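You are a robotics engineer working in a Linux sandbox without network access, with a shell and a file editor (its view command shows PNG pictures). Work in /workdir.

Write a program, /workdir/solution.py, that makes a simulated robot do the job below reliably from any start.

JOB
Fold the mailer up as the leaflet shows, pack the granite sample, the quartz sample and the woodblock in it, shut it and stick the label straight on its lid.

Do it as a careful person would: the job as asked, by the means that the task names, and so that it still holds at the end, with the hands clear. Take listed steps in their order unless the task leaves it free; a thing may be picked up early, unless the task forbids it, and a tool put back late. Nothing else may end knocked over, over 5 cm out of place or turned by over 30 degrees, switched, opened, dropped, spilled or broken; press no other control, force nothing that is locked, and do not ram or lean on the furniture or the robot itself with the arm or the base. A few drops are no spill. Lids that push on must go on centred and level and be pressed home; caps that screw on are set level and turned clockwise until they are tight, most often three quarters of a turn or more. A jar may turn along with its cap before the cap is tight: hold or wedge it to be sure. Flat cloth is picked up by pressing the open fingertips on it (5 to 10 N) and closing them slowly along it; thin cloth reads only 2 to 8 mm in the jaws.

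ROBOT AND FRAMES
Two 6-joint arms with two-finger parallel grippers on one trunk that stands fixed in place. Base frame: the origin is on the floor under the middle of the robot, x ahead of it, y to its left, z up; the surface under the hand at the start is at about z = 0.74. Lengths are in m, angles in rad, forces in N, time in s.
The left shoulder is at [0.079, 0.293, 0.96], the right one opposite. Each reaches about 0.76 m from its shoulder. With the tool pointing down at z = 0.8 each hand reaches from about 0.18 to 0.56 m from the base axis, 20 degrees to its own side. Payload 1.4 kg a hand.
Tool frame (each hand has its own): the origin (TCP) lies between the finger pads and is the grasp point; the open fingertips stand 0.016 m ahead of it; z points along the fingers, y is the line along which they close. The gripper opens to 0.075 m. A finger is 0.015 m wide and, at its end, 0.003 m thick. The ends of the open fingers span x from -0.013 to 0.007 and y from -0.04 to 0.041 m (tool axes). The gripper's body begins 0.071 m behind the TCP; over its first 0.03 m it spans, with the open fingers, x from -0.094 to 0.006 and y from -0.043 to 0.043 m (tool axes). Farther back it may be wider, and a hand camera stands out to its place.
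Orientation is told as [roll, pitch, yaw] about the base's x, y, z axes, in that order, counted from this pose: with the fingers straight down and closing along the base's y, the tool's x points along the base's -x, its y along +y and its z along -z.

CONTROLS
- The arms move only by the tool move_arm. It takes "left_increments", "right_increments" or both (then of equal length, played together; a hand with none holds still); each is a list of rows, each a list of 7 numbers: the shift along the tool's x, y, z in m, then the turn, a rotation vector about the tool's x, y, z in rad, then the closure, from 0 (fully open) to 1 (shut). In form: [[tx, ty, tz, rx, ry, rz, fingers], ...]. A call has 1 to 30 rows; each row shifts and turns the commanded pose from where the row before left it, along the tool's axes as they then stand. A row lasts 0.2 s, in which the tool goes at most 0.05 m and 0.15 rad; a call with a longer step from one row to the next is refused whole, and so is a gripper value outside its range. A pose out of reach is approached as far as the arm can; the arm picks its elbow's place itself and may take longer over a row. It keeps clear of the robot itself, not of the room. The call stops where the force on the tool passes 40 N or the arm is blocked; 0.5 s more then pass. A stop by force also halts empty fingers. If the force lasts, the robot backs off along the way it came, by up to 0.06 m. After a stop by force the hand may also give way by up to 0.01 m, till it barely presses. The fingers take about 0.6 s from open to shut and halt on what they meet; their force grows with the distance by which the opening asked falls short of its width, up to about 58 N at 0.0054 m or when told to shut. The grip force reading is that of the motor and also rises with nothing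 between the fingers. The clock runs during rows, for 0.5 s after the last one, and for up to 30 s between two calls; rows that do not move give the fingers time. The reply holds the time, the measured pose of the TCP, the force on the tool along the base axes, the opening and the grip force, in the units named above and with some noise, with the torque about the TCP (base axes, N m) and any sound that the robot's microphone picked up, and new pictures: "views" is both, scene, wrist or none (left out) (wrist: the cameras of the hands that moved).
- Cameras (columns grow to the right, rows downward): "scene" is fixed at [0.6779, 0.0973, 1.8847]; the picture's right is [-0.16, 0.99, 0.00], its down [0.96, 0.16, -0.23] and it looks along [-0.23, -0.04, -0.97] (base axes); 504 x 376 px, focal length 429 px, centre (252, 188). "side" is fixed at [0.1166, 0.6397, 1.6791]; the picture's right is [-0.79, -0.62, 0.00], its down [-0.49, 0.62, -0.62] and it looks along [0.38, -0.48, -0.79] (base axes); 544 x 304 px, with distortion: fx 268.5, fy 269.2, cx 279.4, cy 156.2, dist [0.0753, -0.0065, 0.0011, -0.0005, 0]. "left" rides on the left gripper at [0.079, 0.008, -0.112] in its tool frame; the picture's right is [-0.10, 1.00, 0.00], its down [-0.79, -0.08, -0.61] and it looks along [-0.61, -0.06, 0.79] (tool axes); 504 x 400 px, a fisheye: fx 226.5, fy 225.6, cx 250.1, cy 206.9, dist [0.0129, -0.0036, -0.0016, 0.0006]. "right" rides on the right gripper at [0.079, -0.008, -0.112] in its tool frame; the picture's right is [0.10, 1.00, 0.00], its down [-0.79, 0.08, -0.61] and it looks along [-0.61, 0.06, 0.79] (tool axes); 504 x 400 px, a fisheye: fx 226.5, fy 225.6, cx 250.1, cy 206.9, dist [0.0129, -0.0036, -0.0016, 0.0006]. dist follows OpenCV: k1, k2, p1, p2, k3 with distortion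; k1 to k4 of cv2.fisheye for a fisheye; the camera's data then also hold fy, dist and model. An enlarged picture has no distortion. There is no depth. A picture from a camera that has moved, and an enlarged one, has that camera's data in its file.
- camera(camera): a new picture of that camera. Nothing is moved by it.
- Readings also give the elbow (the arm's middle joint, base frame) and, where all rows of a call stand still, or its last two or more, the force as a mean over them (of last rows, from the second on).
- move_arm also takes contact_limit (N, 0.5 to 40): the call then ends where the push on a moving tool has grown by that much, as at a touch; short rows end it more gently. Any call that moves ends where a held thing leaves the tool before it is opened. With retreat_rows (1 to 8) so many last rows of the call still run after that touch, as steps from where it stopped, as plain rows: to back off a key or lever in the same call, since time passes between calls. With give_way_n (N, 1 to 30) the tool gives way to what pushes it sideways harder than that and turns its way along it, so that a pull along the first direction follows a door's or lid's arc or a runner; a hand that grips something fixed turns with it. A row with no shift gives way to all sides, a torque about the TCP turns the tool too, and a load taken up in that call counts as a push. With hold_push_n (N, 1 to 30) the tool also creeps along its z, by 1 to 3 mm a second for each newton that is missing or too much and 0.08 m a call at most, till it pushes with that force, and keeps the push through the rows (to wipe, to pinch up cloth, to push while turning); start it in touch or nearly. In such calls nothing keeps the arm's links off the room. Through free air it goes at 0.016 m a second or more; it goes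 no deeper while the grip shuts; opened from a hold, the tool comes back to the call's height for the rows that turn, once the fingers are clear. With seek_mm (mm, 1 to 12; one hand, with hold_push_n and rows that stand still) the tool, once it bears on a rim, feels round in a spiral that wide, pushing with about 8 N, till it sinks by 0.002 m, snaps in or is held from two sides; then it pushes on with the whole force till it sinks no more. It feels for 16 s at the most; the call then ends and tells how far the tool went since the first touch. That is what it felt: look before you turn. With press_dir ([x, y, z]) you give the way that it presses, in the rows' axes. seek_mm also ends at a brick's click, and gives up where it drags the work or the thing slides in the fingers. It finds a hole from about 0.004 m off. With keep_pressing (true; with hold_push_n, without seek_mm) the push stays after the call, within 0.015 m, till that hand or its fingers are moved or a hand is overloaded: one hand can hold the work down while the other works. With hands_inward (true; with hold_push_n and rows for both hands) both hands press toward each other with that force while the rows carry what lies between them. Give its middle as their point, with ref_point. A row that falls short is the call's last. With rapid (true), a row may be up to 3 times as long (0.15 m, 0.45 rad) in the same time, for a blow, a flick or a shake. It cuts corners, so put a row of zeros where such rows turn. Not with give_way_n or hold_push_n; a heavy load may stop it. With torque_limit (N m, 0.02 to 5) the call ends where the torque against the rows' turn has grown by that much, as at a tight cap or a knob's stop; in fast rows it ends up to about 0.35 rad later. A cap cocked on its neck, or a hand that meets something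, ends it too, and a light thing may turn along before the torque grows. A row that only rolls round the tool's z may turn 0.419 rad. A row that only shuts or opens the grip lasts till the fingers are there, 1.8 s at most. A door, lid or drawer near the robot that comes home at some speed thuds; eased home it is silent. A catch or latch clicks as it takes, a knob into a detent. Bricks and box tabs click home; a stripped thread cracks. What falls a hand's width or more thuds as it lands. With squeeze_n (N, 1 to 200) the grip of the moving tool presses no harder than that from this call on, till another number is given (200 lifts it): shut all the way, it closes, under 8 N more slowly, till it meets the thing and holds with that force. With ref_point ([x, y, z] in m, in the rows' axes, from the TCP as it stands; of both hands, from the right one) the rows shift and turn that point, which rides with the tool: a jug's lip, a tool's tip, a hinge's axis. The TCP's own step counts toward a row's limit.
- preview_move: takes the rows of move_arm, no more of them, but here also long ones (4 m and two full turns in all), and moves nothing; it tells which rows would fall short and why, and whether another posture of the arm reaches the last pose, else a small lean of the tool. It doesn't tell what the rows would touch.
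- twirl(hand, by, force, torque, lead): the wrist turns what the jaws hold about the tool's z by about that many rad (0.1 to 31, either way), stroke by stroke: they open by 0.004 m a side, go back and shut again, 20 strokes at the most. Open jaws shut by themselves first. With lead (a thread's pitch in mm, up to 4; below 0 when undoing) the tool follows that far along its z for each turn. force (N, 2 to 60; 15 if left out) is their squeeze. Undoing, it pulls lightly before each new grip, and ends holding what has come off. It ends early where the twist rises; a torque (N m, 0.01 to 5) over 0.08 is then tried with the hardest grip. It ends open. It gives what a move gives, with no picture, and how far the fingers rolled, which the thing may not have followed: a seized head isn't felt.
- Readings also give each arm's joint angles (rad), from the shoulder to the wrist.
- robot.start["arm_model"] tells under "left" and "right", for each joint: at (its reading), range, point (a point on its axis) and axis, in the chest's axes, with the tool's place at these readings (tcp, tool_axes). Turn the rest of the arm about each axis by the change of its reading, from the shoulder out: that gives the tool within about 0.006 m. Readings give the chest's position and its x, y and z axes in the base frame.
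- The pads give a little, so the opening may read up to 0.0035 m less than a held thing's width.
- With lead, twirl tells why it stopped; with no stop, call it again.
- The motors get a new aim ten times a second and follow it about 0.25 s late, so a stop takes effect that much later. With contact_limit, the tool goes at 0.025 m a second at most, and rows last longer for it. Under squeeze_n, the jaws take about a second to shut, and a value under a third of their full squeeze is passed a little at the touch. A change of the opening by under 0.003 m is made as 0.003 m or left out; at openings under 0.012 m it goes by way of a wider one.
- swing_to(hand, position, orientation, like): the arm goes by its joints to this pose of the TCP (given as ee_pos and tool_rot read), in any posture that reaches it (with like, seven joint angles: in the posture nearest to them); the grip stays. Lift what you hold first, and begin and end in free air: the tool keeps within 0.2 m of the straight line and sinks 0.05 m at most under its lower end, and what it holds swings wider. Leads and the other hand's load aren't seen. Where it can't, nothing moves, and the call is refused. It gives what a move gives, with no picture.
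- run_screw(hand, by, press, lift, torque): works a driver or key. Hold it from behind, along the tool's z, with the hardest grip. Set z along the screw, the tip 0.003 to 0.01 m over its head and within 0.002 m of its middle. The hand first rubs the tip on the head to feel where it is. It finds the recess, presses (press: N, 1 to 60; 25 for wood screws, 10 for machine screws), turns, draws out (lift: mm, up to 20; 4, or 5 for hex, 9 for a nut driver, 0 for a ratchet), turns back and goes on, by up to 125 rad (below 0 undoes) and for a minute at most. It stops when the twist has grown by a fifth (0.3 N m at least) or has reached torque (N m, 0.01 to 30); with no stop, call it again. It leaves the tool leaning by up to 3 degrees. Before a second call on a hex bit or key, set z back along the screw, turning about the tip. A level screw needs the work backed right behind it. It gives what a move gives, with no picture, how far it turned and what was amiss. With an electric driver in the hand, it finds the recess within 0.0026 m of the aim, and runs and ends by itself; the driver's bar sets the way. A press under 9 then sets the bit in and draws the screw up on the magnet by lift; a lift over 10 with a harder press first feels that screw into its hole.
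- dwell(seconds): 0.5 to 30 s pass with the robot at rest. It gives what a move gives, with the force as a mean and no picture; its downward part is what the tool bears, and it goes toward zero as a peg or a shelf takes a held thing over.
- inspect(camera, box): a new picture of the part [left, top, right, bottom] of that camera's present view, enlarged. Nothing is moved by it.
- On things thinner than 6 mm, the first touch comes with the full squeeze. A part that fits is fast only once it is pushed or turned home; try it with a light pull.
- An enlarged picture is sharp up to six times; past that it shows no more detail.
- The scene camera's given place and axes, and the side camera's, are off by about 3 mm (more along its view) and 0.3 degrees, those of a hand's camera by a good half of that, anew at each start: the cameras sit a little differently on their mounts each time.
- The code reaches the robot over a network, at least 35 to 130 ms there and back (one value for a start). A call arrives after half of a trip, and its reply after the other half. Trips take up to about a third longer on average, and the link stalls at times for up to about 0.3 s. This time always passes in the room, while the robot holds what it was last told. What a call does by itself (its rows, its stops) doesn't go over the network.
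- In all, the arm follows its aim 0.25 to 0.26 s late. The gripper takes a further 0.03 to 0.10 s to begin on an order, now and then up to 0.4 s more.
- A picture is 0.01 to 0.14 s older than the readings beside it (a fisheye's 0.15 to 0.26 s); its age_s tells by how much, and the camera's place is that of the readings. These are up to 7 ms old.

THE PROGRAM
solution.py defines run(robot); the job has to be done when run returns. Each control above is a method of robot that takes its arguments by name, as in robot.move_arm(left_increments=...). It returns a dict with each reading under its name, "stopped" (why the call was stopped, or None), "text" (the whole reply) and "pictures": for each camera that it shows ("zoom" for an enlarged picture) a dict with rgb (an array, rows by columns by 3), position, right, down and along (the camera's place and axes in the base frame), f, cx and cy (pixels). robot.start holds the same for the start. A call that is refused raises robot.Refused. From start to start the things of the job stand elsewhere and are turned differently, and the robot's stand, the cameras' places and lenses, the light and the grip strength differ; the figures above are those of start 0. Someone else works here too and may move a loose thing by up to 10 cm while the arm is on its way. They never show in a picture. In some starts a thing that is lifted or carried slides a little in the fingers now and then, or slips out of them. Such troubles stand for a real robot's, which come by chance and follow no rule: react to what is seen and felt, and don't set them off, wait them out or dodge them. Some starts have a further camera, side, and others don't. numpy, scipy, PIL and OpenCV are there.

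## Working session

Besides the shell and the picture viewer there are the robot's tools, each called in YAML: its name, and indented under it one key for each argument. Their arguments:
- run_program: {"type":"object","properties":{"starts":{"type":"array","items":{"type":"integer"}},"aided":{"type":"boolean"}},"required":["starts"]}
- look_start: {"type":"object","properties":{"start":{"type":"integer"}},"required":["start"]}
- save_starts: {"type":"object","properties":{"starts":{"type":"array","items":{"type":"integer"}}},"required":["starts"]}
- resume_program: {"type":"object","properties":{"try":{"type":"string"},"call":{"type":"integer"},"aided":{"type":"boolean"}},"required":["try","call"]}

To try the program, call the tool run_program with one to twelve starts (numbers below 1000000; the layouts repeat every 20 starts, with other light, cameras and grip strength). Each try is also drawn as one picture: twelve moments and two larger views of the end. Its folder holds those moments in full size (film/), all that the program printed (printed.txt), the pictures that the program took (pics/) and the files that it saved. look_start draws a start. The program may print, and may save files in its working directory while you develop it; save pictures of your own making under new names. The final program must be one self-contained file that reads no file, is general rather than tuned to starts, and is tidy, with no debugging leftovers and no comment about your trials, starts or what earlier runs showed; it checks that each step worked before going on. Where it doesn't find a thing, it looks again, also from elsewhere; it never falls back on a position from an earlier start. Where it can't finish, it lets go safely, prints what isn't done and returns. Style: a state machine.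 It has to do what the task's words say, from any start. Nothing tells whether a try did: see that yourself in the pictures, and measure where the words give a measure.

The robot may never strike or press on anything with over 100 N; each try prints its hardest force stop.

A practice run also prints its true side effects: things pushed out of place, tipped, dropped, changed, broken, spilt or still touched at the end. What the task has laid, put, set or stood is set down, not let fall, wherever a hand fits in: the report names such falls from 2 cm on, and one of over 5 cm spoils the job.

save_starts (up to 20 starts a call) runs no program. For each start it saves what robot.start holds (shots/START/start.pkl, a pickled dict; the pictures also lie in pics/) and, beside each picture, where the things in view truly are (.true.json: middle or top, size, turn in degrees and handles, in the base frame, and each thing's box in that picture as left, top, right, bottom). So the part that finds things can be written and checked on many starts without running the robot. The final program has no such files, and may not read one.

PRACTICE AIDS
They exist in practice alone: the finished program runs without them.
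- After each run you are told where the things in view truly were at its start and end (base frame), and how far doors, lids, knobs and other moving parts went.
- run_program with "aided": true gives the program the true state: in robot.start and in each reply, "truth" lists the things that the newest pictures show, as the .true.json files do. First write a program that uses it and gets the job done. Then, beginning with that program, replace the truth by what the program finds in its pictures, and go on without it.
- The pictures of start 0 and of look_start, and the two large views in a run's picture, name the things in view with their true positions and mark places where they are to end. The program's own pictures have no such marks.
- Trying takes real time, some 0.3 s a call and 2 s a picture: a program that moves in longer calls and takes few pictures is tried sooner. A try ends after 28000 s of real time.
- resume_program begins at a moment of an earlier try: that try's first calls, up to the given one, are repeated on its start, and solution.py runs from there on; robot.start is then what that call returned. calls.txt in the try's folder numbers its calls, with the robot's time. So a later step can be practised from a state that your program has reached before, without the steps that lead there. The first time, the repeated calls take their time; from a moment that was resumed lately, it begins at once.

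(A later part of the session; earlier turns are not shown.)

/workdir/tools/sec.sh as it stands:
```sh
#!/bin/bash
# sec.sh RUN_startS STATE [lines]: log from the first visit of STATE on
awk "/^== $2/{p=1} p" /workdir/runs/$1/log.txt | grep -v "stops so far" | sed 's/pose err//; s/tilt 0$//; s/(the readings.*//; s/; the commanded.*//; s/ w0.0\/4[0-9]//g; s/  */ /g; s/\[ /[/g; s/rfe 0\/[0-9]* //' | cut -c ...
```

```bash
cd /workdir; tools/sec.sh 061_start64 first_side 22 230; tools/sec.sh 061_start64 second_side 22 230; tools/sec.sh 061_start60 first_side 12 230; tools/sec.sh 061_start64 front_wall 20 200;  tools/sec.sh 061_start70 front_wall 14 200
```

```text
== first_side #237 t424
 look #239 left n=213 back 90/89 lo 43/? ro 45/42 [-3.9 3.5 -0.9] -0.4 
stood #241 t430 l [88 -12 115] d[-2 -2 -2] F[-1 2 0] w70.0/0 r [-104 16 42] d[1 -2 -4] F[1 0 -10] w2.3/22 | lo=84 lt=30 li=4 rfe=83 rbe=89 ro=42 rt=16 ri=1 | [-3.9 3.5 -1.9] -0.4 
 TEXT #243 stopped in row 15 (left hand): the held thing left the tool
rolled #246 t440 l [98 -12 22] d[-5 0 -3] F[1 -2 1] w21.2/2 r [-104 16 42] d[2 -2 -4] F[0 0 -12] w2.5/23 | lfe=89 lbe=90 lo=89 lt=83 li=84 rfe=83 rbe=89 ro=42 rt=16 ri=1 | [-2.9 4.5 -2.9] -0.4 tilt 1
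pinched #248 t443 l [99 -12 11] d[-4 0 8] F[0 1 -20] w8.6/49 r [-104 16 42] d[2 -3 -4] F[0 -2 -8] w2.3/23 | lfe=90 lbe=90 lo=90 lt=77 li=103 rfe=83 rbe=88 ro=42 rt=16 ri=1 | [-2.9 4.5 -0.9] -0.4 
 TEXT #252 heard: click, click
seated #253 t451 l [91 -12 69] d[-2 -3 -1] F[1 0 -16] r [-104 16 42] d[2 -2 -4] F[-1 -3 -8] w2.3/24 | lfe=90 lbe=90 lo=90 lt=94 li=86 rfe=83 rbe=88 ro=42 rt=16 ri=1 | [-2.9 4.5 -0.9] -0.4 
released #256 t454 l [91 -12 69] d[-1 -3 -1] F[0 1 -14] | fron=87 lfe=90 lbe=90 lo=90 lt=94 li=86 rfe=83 ri=1 | [-2.9 4.5 -0.9] -0.4 
== second_side #258 t455
 look #261 right n=163 back 94/? lt 90/94 li 90/86 ro 43/? [0.7 4.6 -1.2] -0.0 
stood #263 t461 r [96 -12 116] d[-2 -1 0] F[-1 1 0] w70.2/0 l [-95 -11 69] d[1 -4 -1] F[0 1 -13] | lfe=90 lbe=90 lo=90 lt=94 li=86 ro=86 rt=22 ri=4 | [0.7 4.6 -1.2] -0.0 
rolled #266 t469 r [98 -12 22] d[-4 1 0] F[0 0 2] w22.7/6 l [-95 -11 69] d[1 -2 0] F[0 0 -17] | lfe=90 lbe=90 lo=90 lt=95 li=86 rfe=89 rbe=90 ro=89 rt=87 ri=79 | [0.7 4.6 -3.2] -0.0 tilt 1
 TEXT #267 heard: click, click
pinched #268 t472 r [99 -12 11] d[-1 -1 -3] F[0 0 -12] w9.4/8 l [-95 -11 69] d[1 -3 -1] F[0 1 -13] | lfe=90 lbe=90 lo=90 lt=95 li=86 rfe=90 rbe=90 ro=90 rt=83 ri=98 | [0.7 5.6 -1.2] -0.0 
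seated #272 t479 r [94 -13 69] d[39 -65 -48] F[-1 1 -1] l [-95 -11 69] d[-25 -48 -38] F[-1 0 -1] | fron=89 lfe=90 lbe=90 lo=90 lt=92 li=88 rfe=90 ro=90 rt=83 ri=96 | [33.1 30. -1.2] 4.0 
== pack #274 t483
 stock #288 [('0.453,-0.377', '2,-2,-0'), ('0.407,0.336', '1,1,0'), ('0.508,0.322', '4,-2,-1')] 2,-0,1 [33.1 29. -1.2] 3.0 
gripped #292 t517 r [384 42 10] d[-2 -3 -3] F[0 0 0] w39.1/54 | lfe=90 lt=92 rfe=90 rbe=90 ro=90 rt=83 ri=96 | [33.1 29. -1.2] 3.0 
 look #295 right n=112 rt 90/83 ri 90/96 [-1.6 4.1 -1.2] -0.0 
set down #298 t529 r [53 -1 9] d[0 2 5] F[-1 0 -6] w39.1/54 | fron=89 back=89 li=88 rfe=90 rbe=90 ro=90 rt=83 ri=96 | [-1.6 4.1 -0.2] -0.0 
stowed #300 t533 r [190 -40 130] d[2 -1 0] F[1 -2 0] w46.6/0 | fron=89 back=89 rfe=90 rbe=90 ro=90 rt=83 ri=96 | [-1.6 4.1 -0.2] -0.0 
== second_side #258 t455
 look #261 right n=163 back 94/? lt 90/94 li 90/86 ro 43/? [0.7 4.6 -1.2] -0.0 
stood #263 t461 r [96 -12 116] d[-2 -1 0] F[-1 1 0] w70.2/0 l [-95 -11 69] d[1 -4 -1] F[0 1 -13] | lfe=90 lbe=90 lo=90 lt=94 li=86 ro=86 rt=22 ri=4 | [0.7 4.6 -1.2] -0.0 
rolled #266 t469 r [98 -12 22] d[-4 1 0] F[0 0 2] w22.7/6 l [-95 -11 69] d[1 -2 0] F[0 0 -17] | lfe=90 lbe=90 lo=90 lt=95 li=86 rfe=89 rbe=90 ro=89 rt=87 ri=79 | [0.7 4.6 -3.2] -0.0 tilt 1
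 TEXT #267 heard: click, click
pinched #268 t472 r [99 -12 11] d[-1 -1 -3] F[0 0 -12] w9.4/8 l [-95 -11 69] d[1 -3 -1] F[0 1 -13] | lfe=90 lbe=90 lo=90 lt=95 li=86 rfe=90 rbe=90 ro=90 rt=83 ri=98 | [0.7 5.6 -1.2] -0.0 
seated #272 t479 r [94 -13 69] d[39 -65 -48] F[-1 1 -1] l [-95 -11 69] d[-25 -48 -38] F[-1 0 -1] | fron=89 lfe=90 lbe=90 lo=90 lt=92 li=88 rfe=90 ro=90 rt=83 ri=96 | [33.1 30. -1.2] 4.0 
== pack #274 t483
 stock #288 [('0.453,-0.377', '2,-2,-0'), ('0.407,0.336', '1,1,0'), ('0.508,0.322', '4,-2,-1')] 2,-0,1 [33.1 29. -1.2] 3.0 
gripped #292 t517 r [384 42 10] d[-2 -3 -3] F[0 0 0] w39.1/54 | lfe=90 lt=92 rfe=90 rbe=90 ro=90 rt=83 ri=96 | [33.1 29. -1.2] 3.0 
 look #295 right n=112 rt 90/83 ri 90/96 [-1.6 4.1 -1.2] -0.0 
set down #298 t529 r [53 -1 9] d[0 2 5] F[-1 0 -6] w39.1/54 | fron=89 back=89 li=88 rfe=90 rbe=90 ro=90 rt=83 ri=96 | [-1.6 4.1 -0.2] -0.0 
stowed #300 t533 r [190 -40 130] d[2 -1 0] F[1 -2 0] w46.6/0 | fron=89 back=89 rfe=90 rbe=90 ro=90 rt=83 ri=96 | [-1.6 4.1 -0.2] -0.0 
== pack #301 t534
 stock #315 [('0.407,0.335', '1,0,1'), ('0.509,0.322', '5,-2,-1')] 2,-0,1 [-1.6 4.1 -0.2] -0.0 
gripped #319 t568 l [292 34 8] d[1 -2 -3] F[0 0 0] w39.4/56 | fron=89 back=89 lfe=90 lbe=90 lo=90 lt=92 li=88 | [-1.6 4.1 -0.2] -0.0 
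 look #322 left n=166 [0.9 2.7 -0.3] -0.1 
set down #325 t578 l [48 6 7] d[3 -3 5] F[-1 0 -8] w39.4/56 | fron=89 back=89 lfe=90 lbe=90 lo=90 lt=92 li=88 ri=96 | [0.9 2.7 -0.3] -0.1 
stowed #327 t582 l [190 -40 130] d[1 0 1] F[1 -2 0] w47.0/0 | fron=89 back=89 lfe=90 lbe=90 lo=90 lt=92 li=88 | [0.9 2.7 -0.3] -0.1 
== pack #328 t583
 stock #342 [('0.508,0.321', '4,-3,-0')] 2,-0,1 [0.9 2.7 -0.3] -0.1 
gripped #346 t617 l [281 133 11] d[1 -3 -2] F[0 0 0] w39.1/55 | fron=89 back=89 lfe=90 lbe=90 lo=90 lt=92 li=88 | [0.9 2.7 -0.3] -0.1 
== first_side #224 t413
 look #226 left n=140 back 91/91 lo 41/? ro 44/40 [-2.4 4.8 -1.3] -0.0 
stood #228 t420 l [97 -12 116] d[-2 -2 0] F[-1 2 0] w69.8/0 r [-104 16 42] d[2 -4 0] F[0 2 -11] w2.6/19 | lo=87 lt=16 li=4 rfe=80 rbe=87 ro=40 rt=12 ri=1 | [-2.4 4.8 -1.3] -0.0 
rolled #231 t428 l [98 -12 22] d[-4 -1 1] F[2 0 2] w23.0/1 r [-104 16 42] d[2 -5 0] F[0 3 -12] w2.6/20 | lfe=89 lbe=90 lo=89 lt=65 li=101 rfe=80 rbe=87 ro=40 rt=12 ri=1 | [-2.4 4.8 -2.3] -1.0 
pinched #233 t432 l [99 -12 11] d[-1 -1 -4] F[0 0 -14] w9.3/7 r [-104 16 42] d[1 -4 0] F[1 2 -12] w2.6/19 | lfe=90 lbe=90 lo=90 lt=67 li=113 rfe=80 rbe=87 ro=40 rt=12 ri=1 | [-3.4 4.8 -1.3] -1.0 
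seated #237 t439 l [96 -12 69] d[-13 0 3] F[1 2 -18] w0.0/39 r [-104 16 42] d[2 -4 -1] F[0 1 -11] w2.6/20 | lfe=106 lbe=89 lo=60 lt=41 li=76 rfe=80 rbe=88 ro=40 rt=12 ri=1 | [-2.4 5.8 -1.3] -1.0 
pinched #240 t447 l [99 -12 11] d[5 -5 0] F[-1 2 -19] w7.7/1 r [-104 16 42] d[3 -4 -1] F[0 2 -12] w2.6/19 | lfe=83 lbe=89 lo=-0 lt=62 li=121 rfe=80 rbe=88 ro=39 rt=12 ri=1 | [-2.4 4.8 -1.3] -1.0 
seated #244 t454 l [100 -12 69] d[33 -74 -50] F[0 0 0] r [-104 16 42] d[2 -4 -1] F[1 2 -12] w2.6/20 | lfe=78 lo=13 lt=34 li=68 rfe=80 rbe=88 ro=39 rt=12 ri=1 | [-2.4 5.8 -1.3] -1.0 
pinched #247 t461 l [99 -12 11] d[5 -12 -4] F[-1 1 -17] w7.7/2 r [-104 16 42] d[2 -4 -1] F[0 1 -11] w2.6/20 | lfe=81 lbe=89 lo=0 lt=34 li=68 rfe=80 rbe=88 ro=39 rt=12 ri=1 | [-2.4 4.8 -1.3] -1.0 
seated #251 t468 l [99 -13 69] d[33 -73 -51] F[0 0 0] r [-104 16 42] d[2 -4 -1] F[0 2 -12] w2.6/20 | lfe=78 lo=13 lt=34 li=67 rfe=80 rbe=88 ro=39 rt=12 ri=1 | [-2.4 4.8 -1.3] -1.0 
TROUBLE the left side's tabs do not click home
failed #253 t473 l [98 -12 22] d[1 -2 -3] F[1 -1 0] w21.8/0 r [-104 16 42] d[3 -4 -1] F[0 1 -12] w2.6/20 | lfe=83 lbe=89 lo=13 lt=34 li=67 rfe=80 rbe=88 ro=39 rt=12 ri=1 | [-2.4 4.8 -1.3] -1.0 
== front_wall #104 t167
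 look #107 right n=299 [-1.2 0.6 0.3] 0.4 
hold l [37 30 5] d[2 -4 2] F[0 1 -23]
caught #111 t181 r [79 -95 36] d[-5 4 -1] F[2 2 3] w38.3/2 l [37 30 5] d[0 -6 0] F[1 -2 -22] | fron=51 | [-1.2 -0.4 1.3] -0.6 
forced 4.7 #114 t184 r [80 -48 49] d[-3 1 1] F[0 5 -1] w26.8/2 l [37 30 5] d[0 -3 0] F[1 -4 -12] | fron=102 | [-1.2 -0.4 1.3] -0.6 
forced 4.9 #116 t186 r [80 -41 47] d[-3 1 1] F[0 5 -2] w26.6/2 l [37 30 5] d[0 -4 1] F[1 -3 -13] | fron=112 | [-1.2 -0.4 1.3] -0.6 
forced 5.1 #118 t187 r [80 -34 44] d[-3 2 1] F[1 4 -2] w26.6/2 l [37 30 5] d[0 -4 0] F[1 -3 -12] | fron=123 | [-1.2 -0.4 1.3] -0.6 
folded #121 t205 r [80 -16 30] d[-4 -3 3] F[-1 6 -9] w26.6/2 l [37 30 5] d[2 -3 1] F[0 -1 -18] | fron=143 lfe=-19 rfe=-19 | [-1.2 -0.4 1.3] -0.6 
 look #123 right n=343 fron 90/85 rfe -8/-7 [-0.7 1.2 2.3] -0.0 
== ears #125 t212
 look #127 right n=414 fron 89/85 lfe 0/-7 [1. 4. 1.4] -0.4 
hold l [-60 25 6] d[-2 -3 -1] F[1 2 -21]
ear folded #131 t228 r [63 -39 19] d[-3 -6 -1] F[-1 0 -1] l [-60 25 6] d[-2 -3 0] F[0 1 -21] | fron=82 lfe=-7 rfe=157 | [1. 4. 1.4] -0.4 
 look #133 right n=350 fron 89/82 lfe 0/-7 rfe 82/83 [0.3 2.5 1.3] -0.0 
 look #135 right n=258 fron 89/82 lfe 0/-7 [1.4 2.4 0.3] -0.0 
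pried #138 t243 r [141 85 37] d[5 -2 -3] F[-4 0 -1] w50.8/1 l [-60 27 7] d[-2 -3 0] F[0 1 -21] | fron=82 lfe=-7 rbe=34 | [1.4 2.4 0.3] -0.0 
 look #140 right n=273 fron 89/82 lfe 0/-7 rbe 12/13 [1.1 2.6 0.7] 0.1 
caught #142 t249 r [132 89 35] d[-7 -7 -2] F[0 0 1] w32.4/0 l [-60 27 6] d[-1 -4 -1] F[-1 2 -20] | fron=82 lfe=-7 rfe=83 rbe=58 | [1.1 2.6 0.7] 0.1 
folded #144 t253 r [60 85 19] d[-1 -1 -2] F[-1 0 -1] w26.5/1 l [-60 27 6] d[-2 -3 -1] F[1 1 -21] | fron=82 lfe=-7 rfe=83 rbe=166 | [1.1 2.6 0.7] 0.1 
 look #146 right n=271 fron 89/82 lfe 0/-7 rbe 84/87 [0.2 3.6 1.3] 0.0 
== front_wall #120 t209
 look #123 right n=154 [-0.9 0.3 1.1] -0.2 
hold l [37 30 5] d[-2 1 4] F[0 0 -23]
 TEXT #126 stopped in row 23 (left hand): the force on the tool passed its limit at 40 N 
TROUBLE a move was stopped on its way
failed #128 t224 r [86 -102 13] d[0 0 0] F[-1 1 0] w56.8/0 | fron=8 | [-2.9 -6.1 0.1] -1.2 
 look #136 None n=573 [0. 0.3 1.2] -0.4 
== start_front #136 t237
== front_wall #137 t239
 look #140 right n=279 [-0.3 1.8 0.9] -0.4 
hold l [37 30 5] d[1 -2 4] F[1 1 -23]
 TEXT #143 stopped in row 18 (left hand): the force on the tool passed its limit at 40 N 
TROUBLE a move was stopped on its way
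failed #145 t254 r [88 -104 9] d[0 1 0] F[0 1 0] w61.2/0 | fron=8 | [-0.9 -1.3 0.9] -1.4 
```

```bash
cd /workdir; grep -h "heard" runs/05[5-9]*/log.txt runs/06*/log.txt | sed 's/.*heard/heard/' | sort | uniq -c; cat src/i_pack.py
```

```text
     16 heard: click, click


class Packing(Folding):
    """The states that put the samples into the tray."""

    def pick(self, hand, block):
        """Takes a block up from the table. Returns the hand's tilt and how high above the table its tips were."""
        arm, boxes = self.arms[hand], self.in_the_way(block, self.mailer)
        self.hover(hand, block, 0.045, tool(*self.grasp_for(block, boxes)[1:]), OPEN)
        block = self.sight_block(hand, block)
        _, heading, tilt = self.grasp_for(block, boxes)
        miss = arm.tip - arm.aim["at"]
        self.rig.go({hand: [dict(at=np.r_[block[:2], TABLE + 0.04] - miss, tool=tool(heading, tilt)),
                            dict(at=np.r_[block[:2], TABLE + 0.008] - miss, pace=0.008), dict(rows=1),
                            dict(gap=0.03, rows=4)]}, rest=2, squeeze_n=200)
        self.note("gripped")
        if not 0.035 < arm.width < 0.044:
            raise Trouble("the sample is not in the jaws")
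        return tilt, (arm.tip[2] - TABLE) / MM

    def stow(self, berth, tilt, height):
        """Sets the held block down on the tray's floor."""
        arm, lean = self.arms[self.hand], -7 * np.sign(berth)
        weight = (0, 0, 1.0)
        self.rig.go({self.hand: [dict(at=np.r_[arm.tip[:2], TABLE + 0.1], pace=0.02, push=EZ)]}, carrying=True)
        self.work([dict(at=(215, -20, 100), tool=(0, tilt, 0), push=weight, pace=22),
                   dict(at=(berth, -8, 100), tool=(0, tilt, lean), pace=22)], rest=2, carrying=True)
        self.observe(self.hand)
        self.work([dict(at=(berth, 2, 45), pace=15)], rest=2, carrying=True)
        spot = np.array([berth, 2, CARD + height]) - (self.place_of(self.hand) - self.aim_of(self.hand)) * (1, 1, 0)
        self.work([dict(at=spot, pace=6), dict(push=(0, 0, -2), rows=2)], rest=1, carrying=True)
        self.note("set down")
        if arm.width < 0.012:
            raise Trouble("the sample has slipped out of the jaws")
        self.work([dict(gap=47, push=(0, 0, 0), rows=2), dict(rows=2), dict(at=(*spot[:2], 30), pace=10), dict(at=(berth, -10, 110)), dict(at=(190, -40, 130))])
        self.note("stowed")

    def put_back(self, source):
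        """Sets a block that is still in the jaws down where it was taken."""
        arm = self.arms[self.hand]
        if arm.width > 0.012 and arm.aim["gap"] < arm.width - 0.003:
            self.rig.move({self.hand: [dict(at=np.r_[arm.tip[:2], TABLE + 0.11], pace=0.015, push=EZ),
                                       dict(at=np.r_[source["at"][:2], TABLE + 0.11], tool=source["tool"], pace=0.02),
                                       dict(at=source["at"] + 0.02 * EZ), dict(source, pace=0.004)]}, rest=2, carrying=True)

    def look_in_tray(self):
        """Counts the samples in the tray, and keeps the berths that are most free for those that are still outside."""
        self.hand = "right"
        self.work([dict(at=(150, -50, 130), tool=(85, 12, 0), gap=0, pad=0), dict(at=(-35, -15, 115))], rest=2)
        view, (u, v) = self.rig.look(self.hand), np.meshgrid(np.arange(-92, 93), np.arange(-52, 53))
        self.work([dict(at=(150, -50, 130))])
        tops = self.mailer.p + np.stack([u * MM, v * MM, np.full(u.shape, CARD * MM + BLOCK[2])], -1) @ self.mailer.R.T
        covered = view.read(view.tone, view.project(tops)) < 0.96
        self.note("covered %.2f" % (covered.sum() / 2880))
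        if covered.sum() * MM ** 2 < (len(BERTHS) - len(self.blocks) - 0.65) * BLOCK[0] * BLOCK[1]:
            raise Trouble("a sample is neither on the table nor in the tray")
        self.berths = sorted(sorted(BERTHS, key=lambda berth: covered[np.abs(u - berth) < 26].sum())[:len(self.blocks)])

    def pack(self):
        """Packs one sample, the one that is easiest to take."""
        if self.berths:
            self.take_stock()
        if len(self.blocks) < len(self.berths) or not self.blocks:
            self.look_in_tray()
        if not self.blocks:
            return "wings"
        merits = [self.grasp_for(block, self.in_the_way(block, self.mailer))[0] for block in self.blocks]
        block = self.blocks[np.argmax(merits)]
        self.hand = self.hand_for(block)
        if max(merits) < 0.003:
            _, block, goal = max(map(self.better_place, self.blocks), key=merit_of)
            if goal is None:
                raise Trouble("there is no room to take a sample")
            self.drag(block, goal)
            return "pack"
        berth = self.berths[0 if self.hand == "left" else -1]
        grasp, source = self.pick(self.hand, block), self.arms[self.hand].aim
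        try:
            self.stow(berth * -SIDE[self.hand], *grasp)
        except Trouble:
            self.put_back(source)
            raise
        self.berths.remove(berth)
        self.blocks = self.others(block)
        return "pack"
```

```bash
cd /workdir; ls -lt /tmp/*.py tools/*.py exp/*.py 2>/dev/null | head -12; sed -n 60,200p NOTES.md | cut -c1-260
```

```text
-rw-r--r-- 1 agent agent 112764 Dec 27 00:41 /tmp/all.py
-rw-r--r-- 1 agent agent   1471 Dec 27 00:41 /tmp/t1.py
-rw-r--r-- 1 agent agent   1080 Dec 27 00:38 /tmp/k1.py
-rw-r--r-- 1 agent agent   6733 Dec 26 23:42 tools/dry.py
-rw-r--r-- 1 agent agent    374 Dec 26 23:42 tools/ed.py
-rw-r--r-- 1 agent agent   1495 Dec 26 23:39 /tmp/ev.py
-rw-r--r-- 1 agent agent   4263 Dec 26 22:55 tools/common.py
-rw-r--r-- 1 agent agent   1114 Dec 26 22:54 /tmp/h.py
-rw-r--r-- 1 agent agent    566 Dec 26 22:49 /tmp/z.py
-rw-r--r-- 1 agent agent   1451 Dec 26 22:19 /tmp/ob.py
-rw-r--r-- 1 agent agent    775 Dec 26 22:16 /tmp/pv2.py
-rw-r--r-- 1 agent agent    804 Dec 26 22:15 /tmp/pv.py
```

```bash
cd /workdir; cat /tmp/t1.py; cat /tmp/k1.py; cat tools/common.py | head -80
```

```text
exec(open('/workdir/tools/common.py').read())
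import time
SH={"lid":"lid","tuck":"tuck flap"}
for s in SIDE: SH.update({s+" outer":s+" outer wall",s+" top":s+" wall top",s+" inner":s+" inner wall"})
def test(run,n,expect,base={}):
    r=trace(run)[n];v=placed(r);b=Bench.__new__(Bench);b.mailer=Mailer(*r['mailer']).folded(base)
    t0=time.time();k,seen=b.match(v,expect);tr={e['name']:e.get('now') for e in r['truth']}
    print(run,n,'n=%d'%k,' '.join('%s %.0f/%s'%(m,seen.angles[m],tr.get('mailer '+SH[m])) for m in expect),((seen.p-b.mailer.p)@b.mailer.R*1000).round(1),'%.1fs'%(time.time()-t0))
for run,n,h in [('061_start60',237,'left'),('061_start66',342,'left'),('061_start65',278,'left'),('061_start76',335,'left'),('061_start76',328,'left'),('061_start62',249,'left'),('061_start62',274,'right'),('061_start61',235,'left'),('061_start68',295,'right'),('061_start60',244,'left')]:
    test(run,n,{h+' outer':(90,52,15),h+' inner':(100,70)},{h+' top':60,h+' front ear':89,h+' back ear':89})
for run,n,l,t in [('061_start61',398,4,114),('061_start62',398,4,114),('061_start64',416,4,114),('061_start68',410,4,114),('061_start61',401,10,114),('061_start62',401,10,114),('061_start64',419,10,114),('061_start68',413,10,114),('061_start61',410,40,114),('061_start62',410,40,114),('061_start64',428,40,114),('061_start68',422,40,114),('061_start62',412,48,114),('061_start64',430,48,114),('061_start68',428,48,114)]:
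    test(run,n,{'lid':(l,l+15),'tuck':(t,85,55)})
import sys
sys.argv=['x']
exec(open('/workdir/tools/dry.py').read().split("if __name__")[0])
job=setup(2); job.hand='right'
def marg(pt,hand='right'):
    job.hand=hand; a=job.arms[hand]; aim={**a.aim,**job.to_base(pt)}
    p,R=a.tcp(aim); q=solve_arm(hand,p,R)
    return math.degrees(margin(hand,p,R)), np.degrees(q).round(), round(a.off_trunk(aim)*1000)
for cy in (0.0,0.05,0.09):
    job.mailer=Mailer.lying(0.395,cy,STRAIGHT)
    print('cy',cy)
    for tilt in (48,58,68):
      for lid,ang in ((0,0),(-27,105),(-18,112),(-15,120),(54,52),(30,70)):
        pose = rot(EY, -math.radians(lid + ang)) @ tool(90, tilt)
        at = job.tuck_flap(lid, 46).at(lid + ang, 32)
        print(' crank',tilt,lid,ang,'%.0f %s %s'%marg(dict(at=at,tool=pose,pad=0,gap=0)))
    for hand in SIDE:
      for pose in ((90,-3,-22),(90,0,-15),(80,0,-22),(-90,0,22)):
        print(' press',hand,pose,'%.0f %s %s'%marg(dict(at=(96,-14,69),tool=pose,pad=0,gap=0),hand))
job.hand='right'
R=rot(EX,-math.radians(0.8*42))@tool(-18,8,8); print('other finger after pry', (rot(EZ,math.pi/2)@R)[:,1]*70)
import sys,json,pickle,glob,os
_src=''.join(open(_f).read() for _f in sorted(glob.glob('/workdir/src/[a-y]_*.py')));open('/tmp/all.py','w').write(_src);exec(compile(_src,'/tmp/all.py','exec'))

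from PIL import Image,ImageDraw
np.set_printoptions(precision=4,suppress=True,linewidth=200)
def load(f):
    f=f[:-4] if f.endswith('.png') else f
    d=json.load(open(f+'.json'));d['rgb']=np.array(Image.open(f+'.png').convert('RGB'));return Picture(d)
def plane(pic,o,a,b,ra,rb,res,grid=0.01):
    A,B=np.meshgrid(np.arange(ra[0],ra[1],res),np.arange(rb[1],rb[0],-res))
    im=Image.fromarray(pic.sample(o+A[...,None]*a+B[...,None]*b))
    if grid:
        d=ImageDraw.Draw(im,'RGBA')
        for k in range(int(np.ceil(ra[0]/grid)),int(ra[1]/grid)+1):
            x=(k*grid-ra[0])/res;d.line([x,0,x,im.height],fill=(0,255,255,160 if k%5==0 else 50))
            if k%2==0:d.text((x+1,0),str(round(k*grid*1000)),fill=(255,255,0))
        for k in range(int(np.ceil(rb[0]/grid)),int(rb[1]/grid)+1):
            y=(rb[1]-k*grid)/res;d.line([0,y,im.width,y],fill=(0,255,255,160 if k%5==0 else 50))
            if k%2==0:d.text((0,y),str(round(k*grid*1000)),fill=(255,255,0))
    return im
HALF=np.array([(0,-111),(8,-114),(11,-122),(100.5,-122),(100.5,-120.5),(130,-118.5),(155,-104),(155,-61.5),(167,-60.5),(167,-56.5),(234.5,-53.5),(234.5,53.5),(167,56.5),(167,60.5),(155,61.5),(155,104),(130,118.5),(100.5,120.5),(100,126.5),(110,131),(120,139),(130,150),(138,161),(146.5,174),(146.5,211.5),(92.5,230),(92.5,237),(87.5,237),(87.5,272),(86,280),(81,287.5),(74,292.5),(65,294)])*1e-3
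OUT=np.r_[HALF,HALF[::-1]*[-1,1]]
def truth(i):
    th={}
    for f in glob.glob(f'/workdir/shots/{i}/pics/*.true.json'):
        for e in json.load(open(f))['things']: th[e['name']]=e
    return th
def loadv(f):
    f=f[:-4] if f.endswith('.png') else f
    d=json.load(open(f+'.json'));d['rgb']=np.array(Image.open(f+'.png').convert('RGB'));return View(d)
def overlay(v,m,scale=2,guess=None,allrim=False):
    im=Image.fromarray(v.rgb).resize((v.rgb.shape[1]*scale,v.rgb.shape[0]*scale),Image.BICUBIC);d=ImageDraw.Draw(im)
    def dots(px,col):
        for x,y in (px+0.5)*scale-0.5: d.rectangle([x-.5,y-.5,x+.5,y+.5],fill=col)
    if guess: dots(outline_points(v,guess)[2],(255,255,0))
    if allrim:
        fr=list(m.frames().values());dots(v.project(np.array([fr[n][1]+fr[n][0][:,:2]@uv*MM for n,uv in zip(RIM_PANEL,RIM_PLACE)])),(0,255,255))
    _,P,px,ac=outline_points(v,m)
    if len(px):
        e=find_edges(v,px,ac,3);ok=np.abs(e)<1.2;dots(px[ok],(0,255,0));dots(px[~ok],(255,0,0))
    return im
def trace(run):
    """calls of a dev run; pictures get their file as rec['file']"""
    d=sorted(glob.glob('/workdir/runs/%s*'%run),key=len)[0] if not run.startswith('/') else run;out=[]
    with open(d+'/trace.pkl','rb') as f:
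        while True:
            try: out.append(pickle.load(f))
            except EOFError: break
    fs=[f for f in sorted(glob.glob(d+'/pics/*.png'),key=lambda f:int(os.path.basename(f).split('_')[0]))]
    pics=[r for r in out if r['cams']]
    for r,f in zip(pics[::-1],fs[::-1]):
        assert f.endswith(r['cams'][0]+'.png'),(f,r['cams']);r['file']=f
    return {r['n']:r for r in out}
def placed(rec):
    """the view of a traced picture, where the program took it to be"""
    v=loadv(rec['file']);c=rec['cams'][0]
    if c in SIDE:
        a=Arm.__new__(Arm);a.hand=c;a.home=solve_arm(c,np.array([0.38,0.3*SIDE[c],0.85]),DOWN);a.__dict__.update({k:x for k,x in rec['arms'][c].items() if k!='q'});a.place_view(v,rec['arms'][c]['q'])
    elif rec['opts'].get('camera')=='scene':
        v.position=v.position+rec['scene_error'][:3];v.axes=v.axes@from_rotvec(rec['scene_error'][3:]).T
    return v
def arm_of(rec,h):
    a=Arm.__new__(Arm);a.hand=h;a.home=solve_arm(h,np.array([0.38,0.3*SIDE[h],0.85]),DOWN);a.__dict__.update({k:x for k,x in rec['arms'][h].items() if k!='q'});return a
def tip_of(tr,n,h):
    """aim and place (mailer frame, mm) and force after call n"""
    rec=tr[n+1];a=arm_of(rec,h);m=Mailer(*rec['mailer']);_,_,p,R=chain(h,rec['arms'][h]['q']+a.offsets);t=p+a.shift+R@a.tip_offset(a.aim)
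    return (a.aim['at']-m.p)@m.R/MM,(t-m.p)@m.R/MM,-np.array(tr[n].get(h+'_mean force',tr[n].get(h+'_wrist_force',[0,0,0])))@m.R
```

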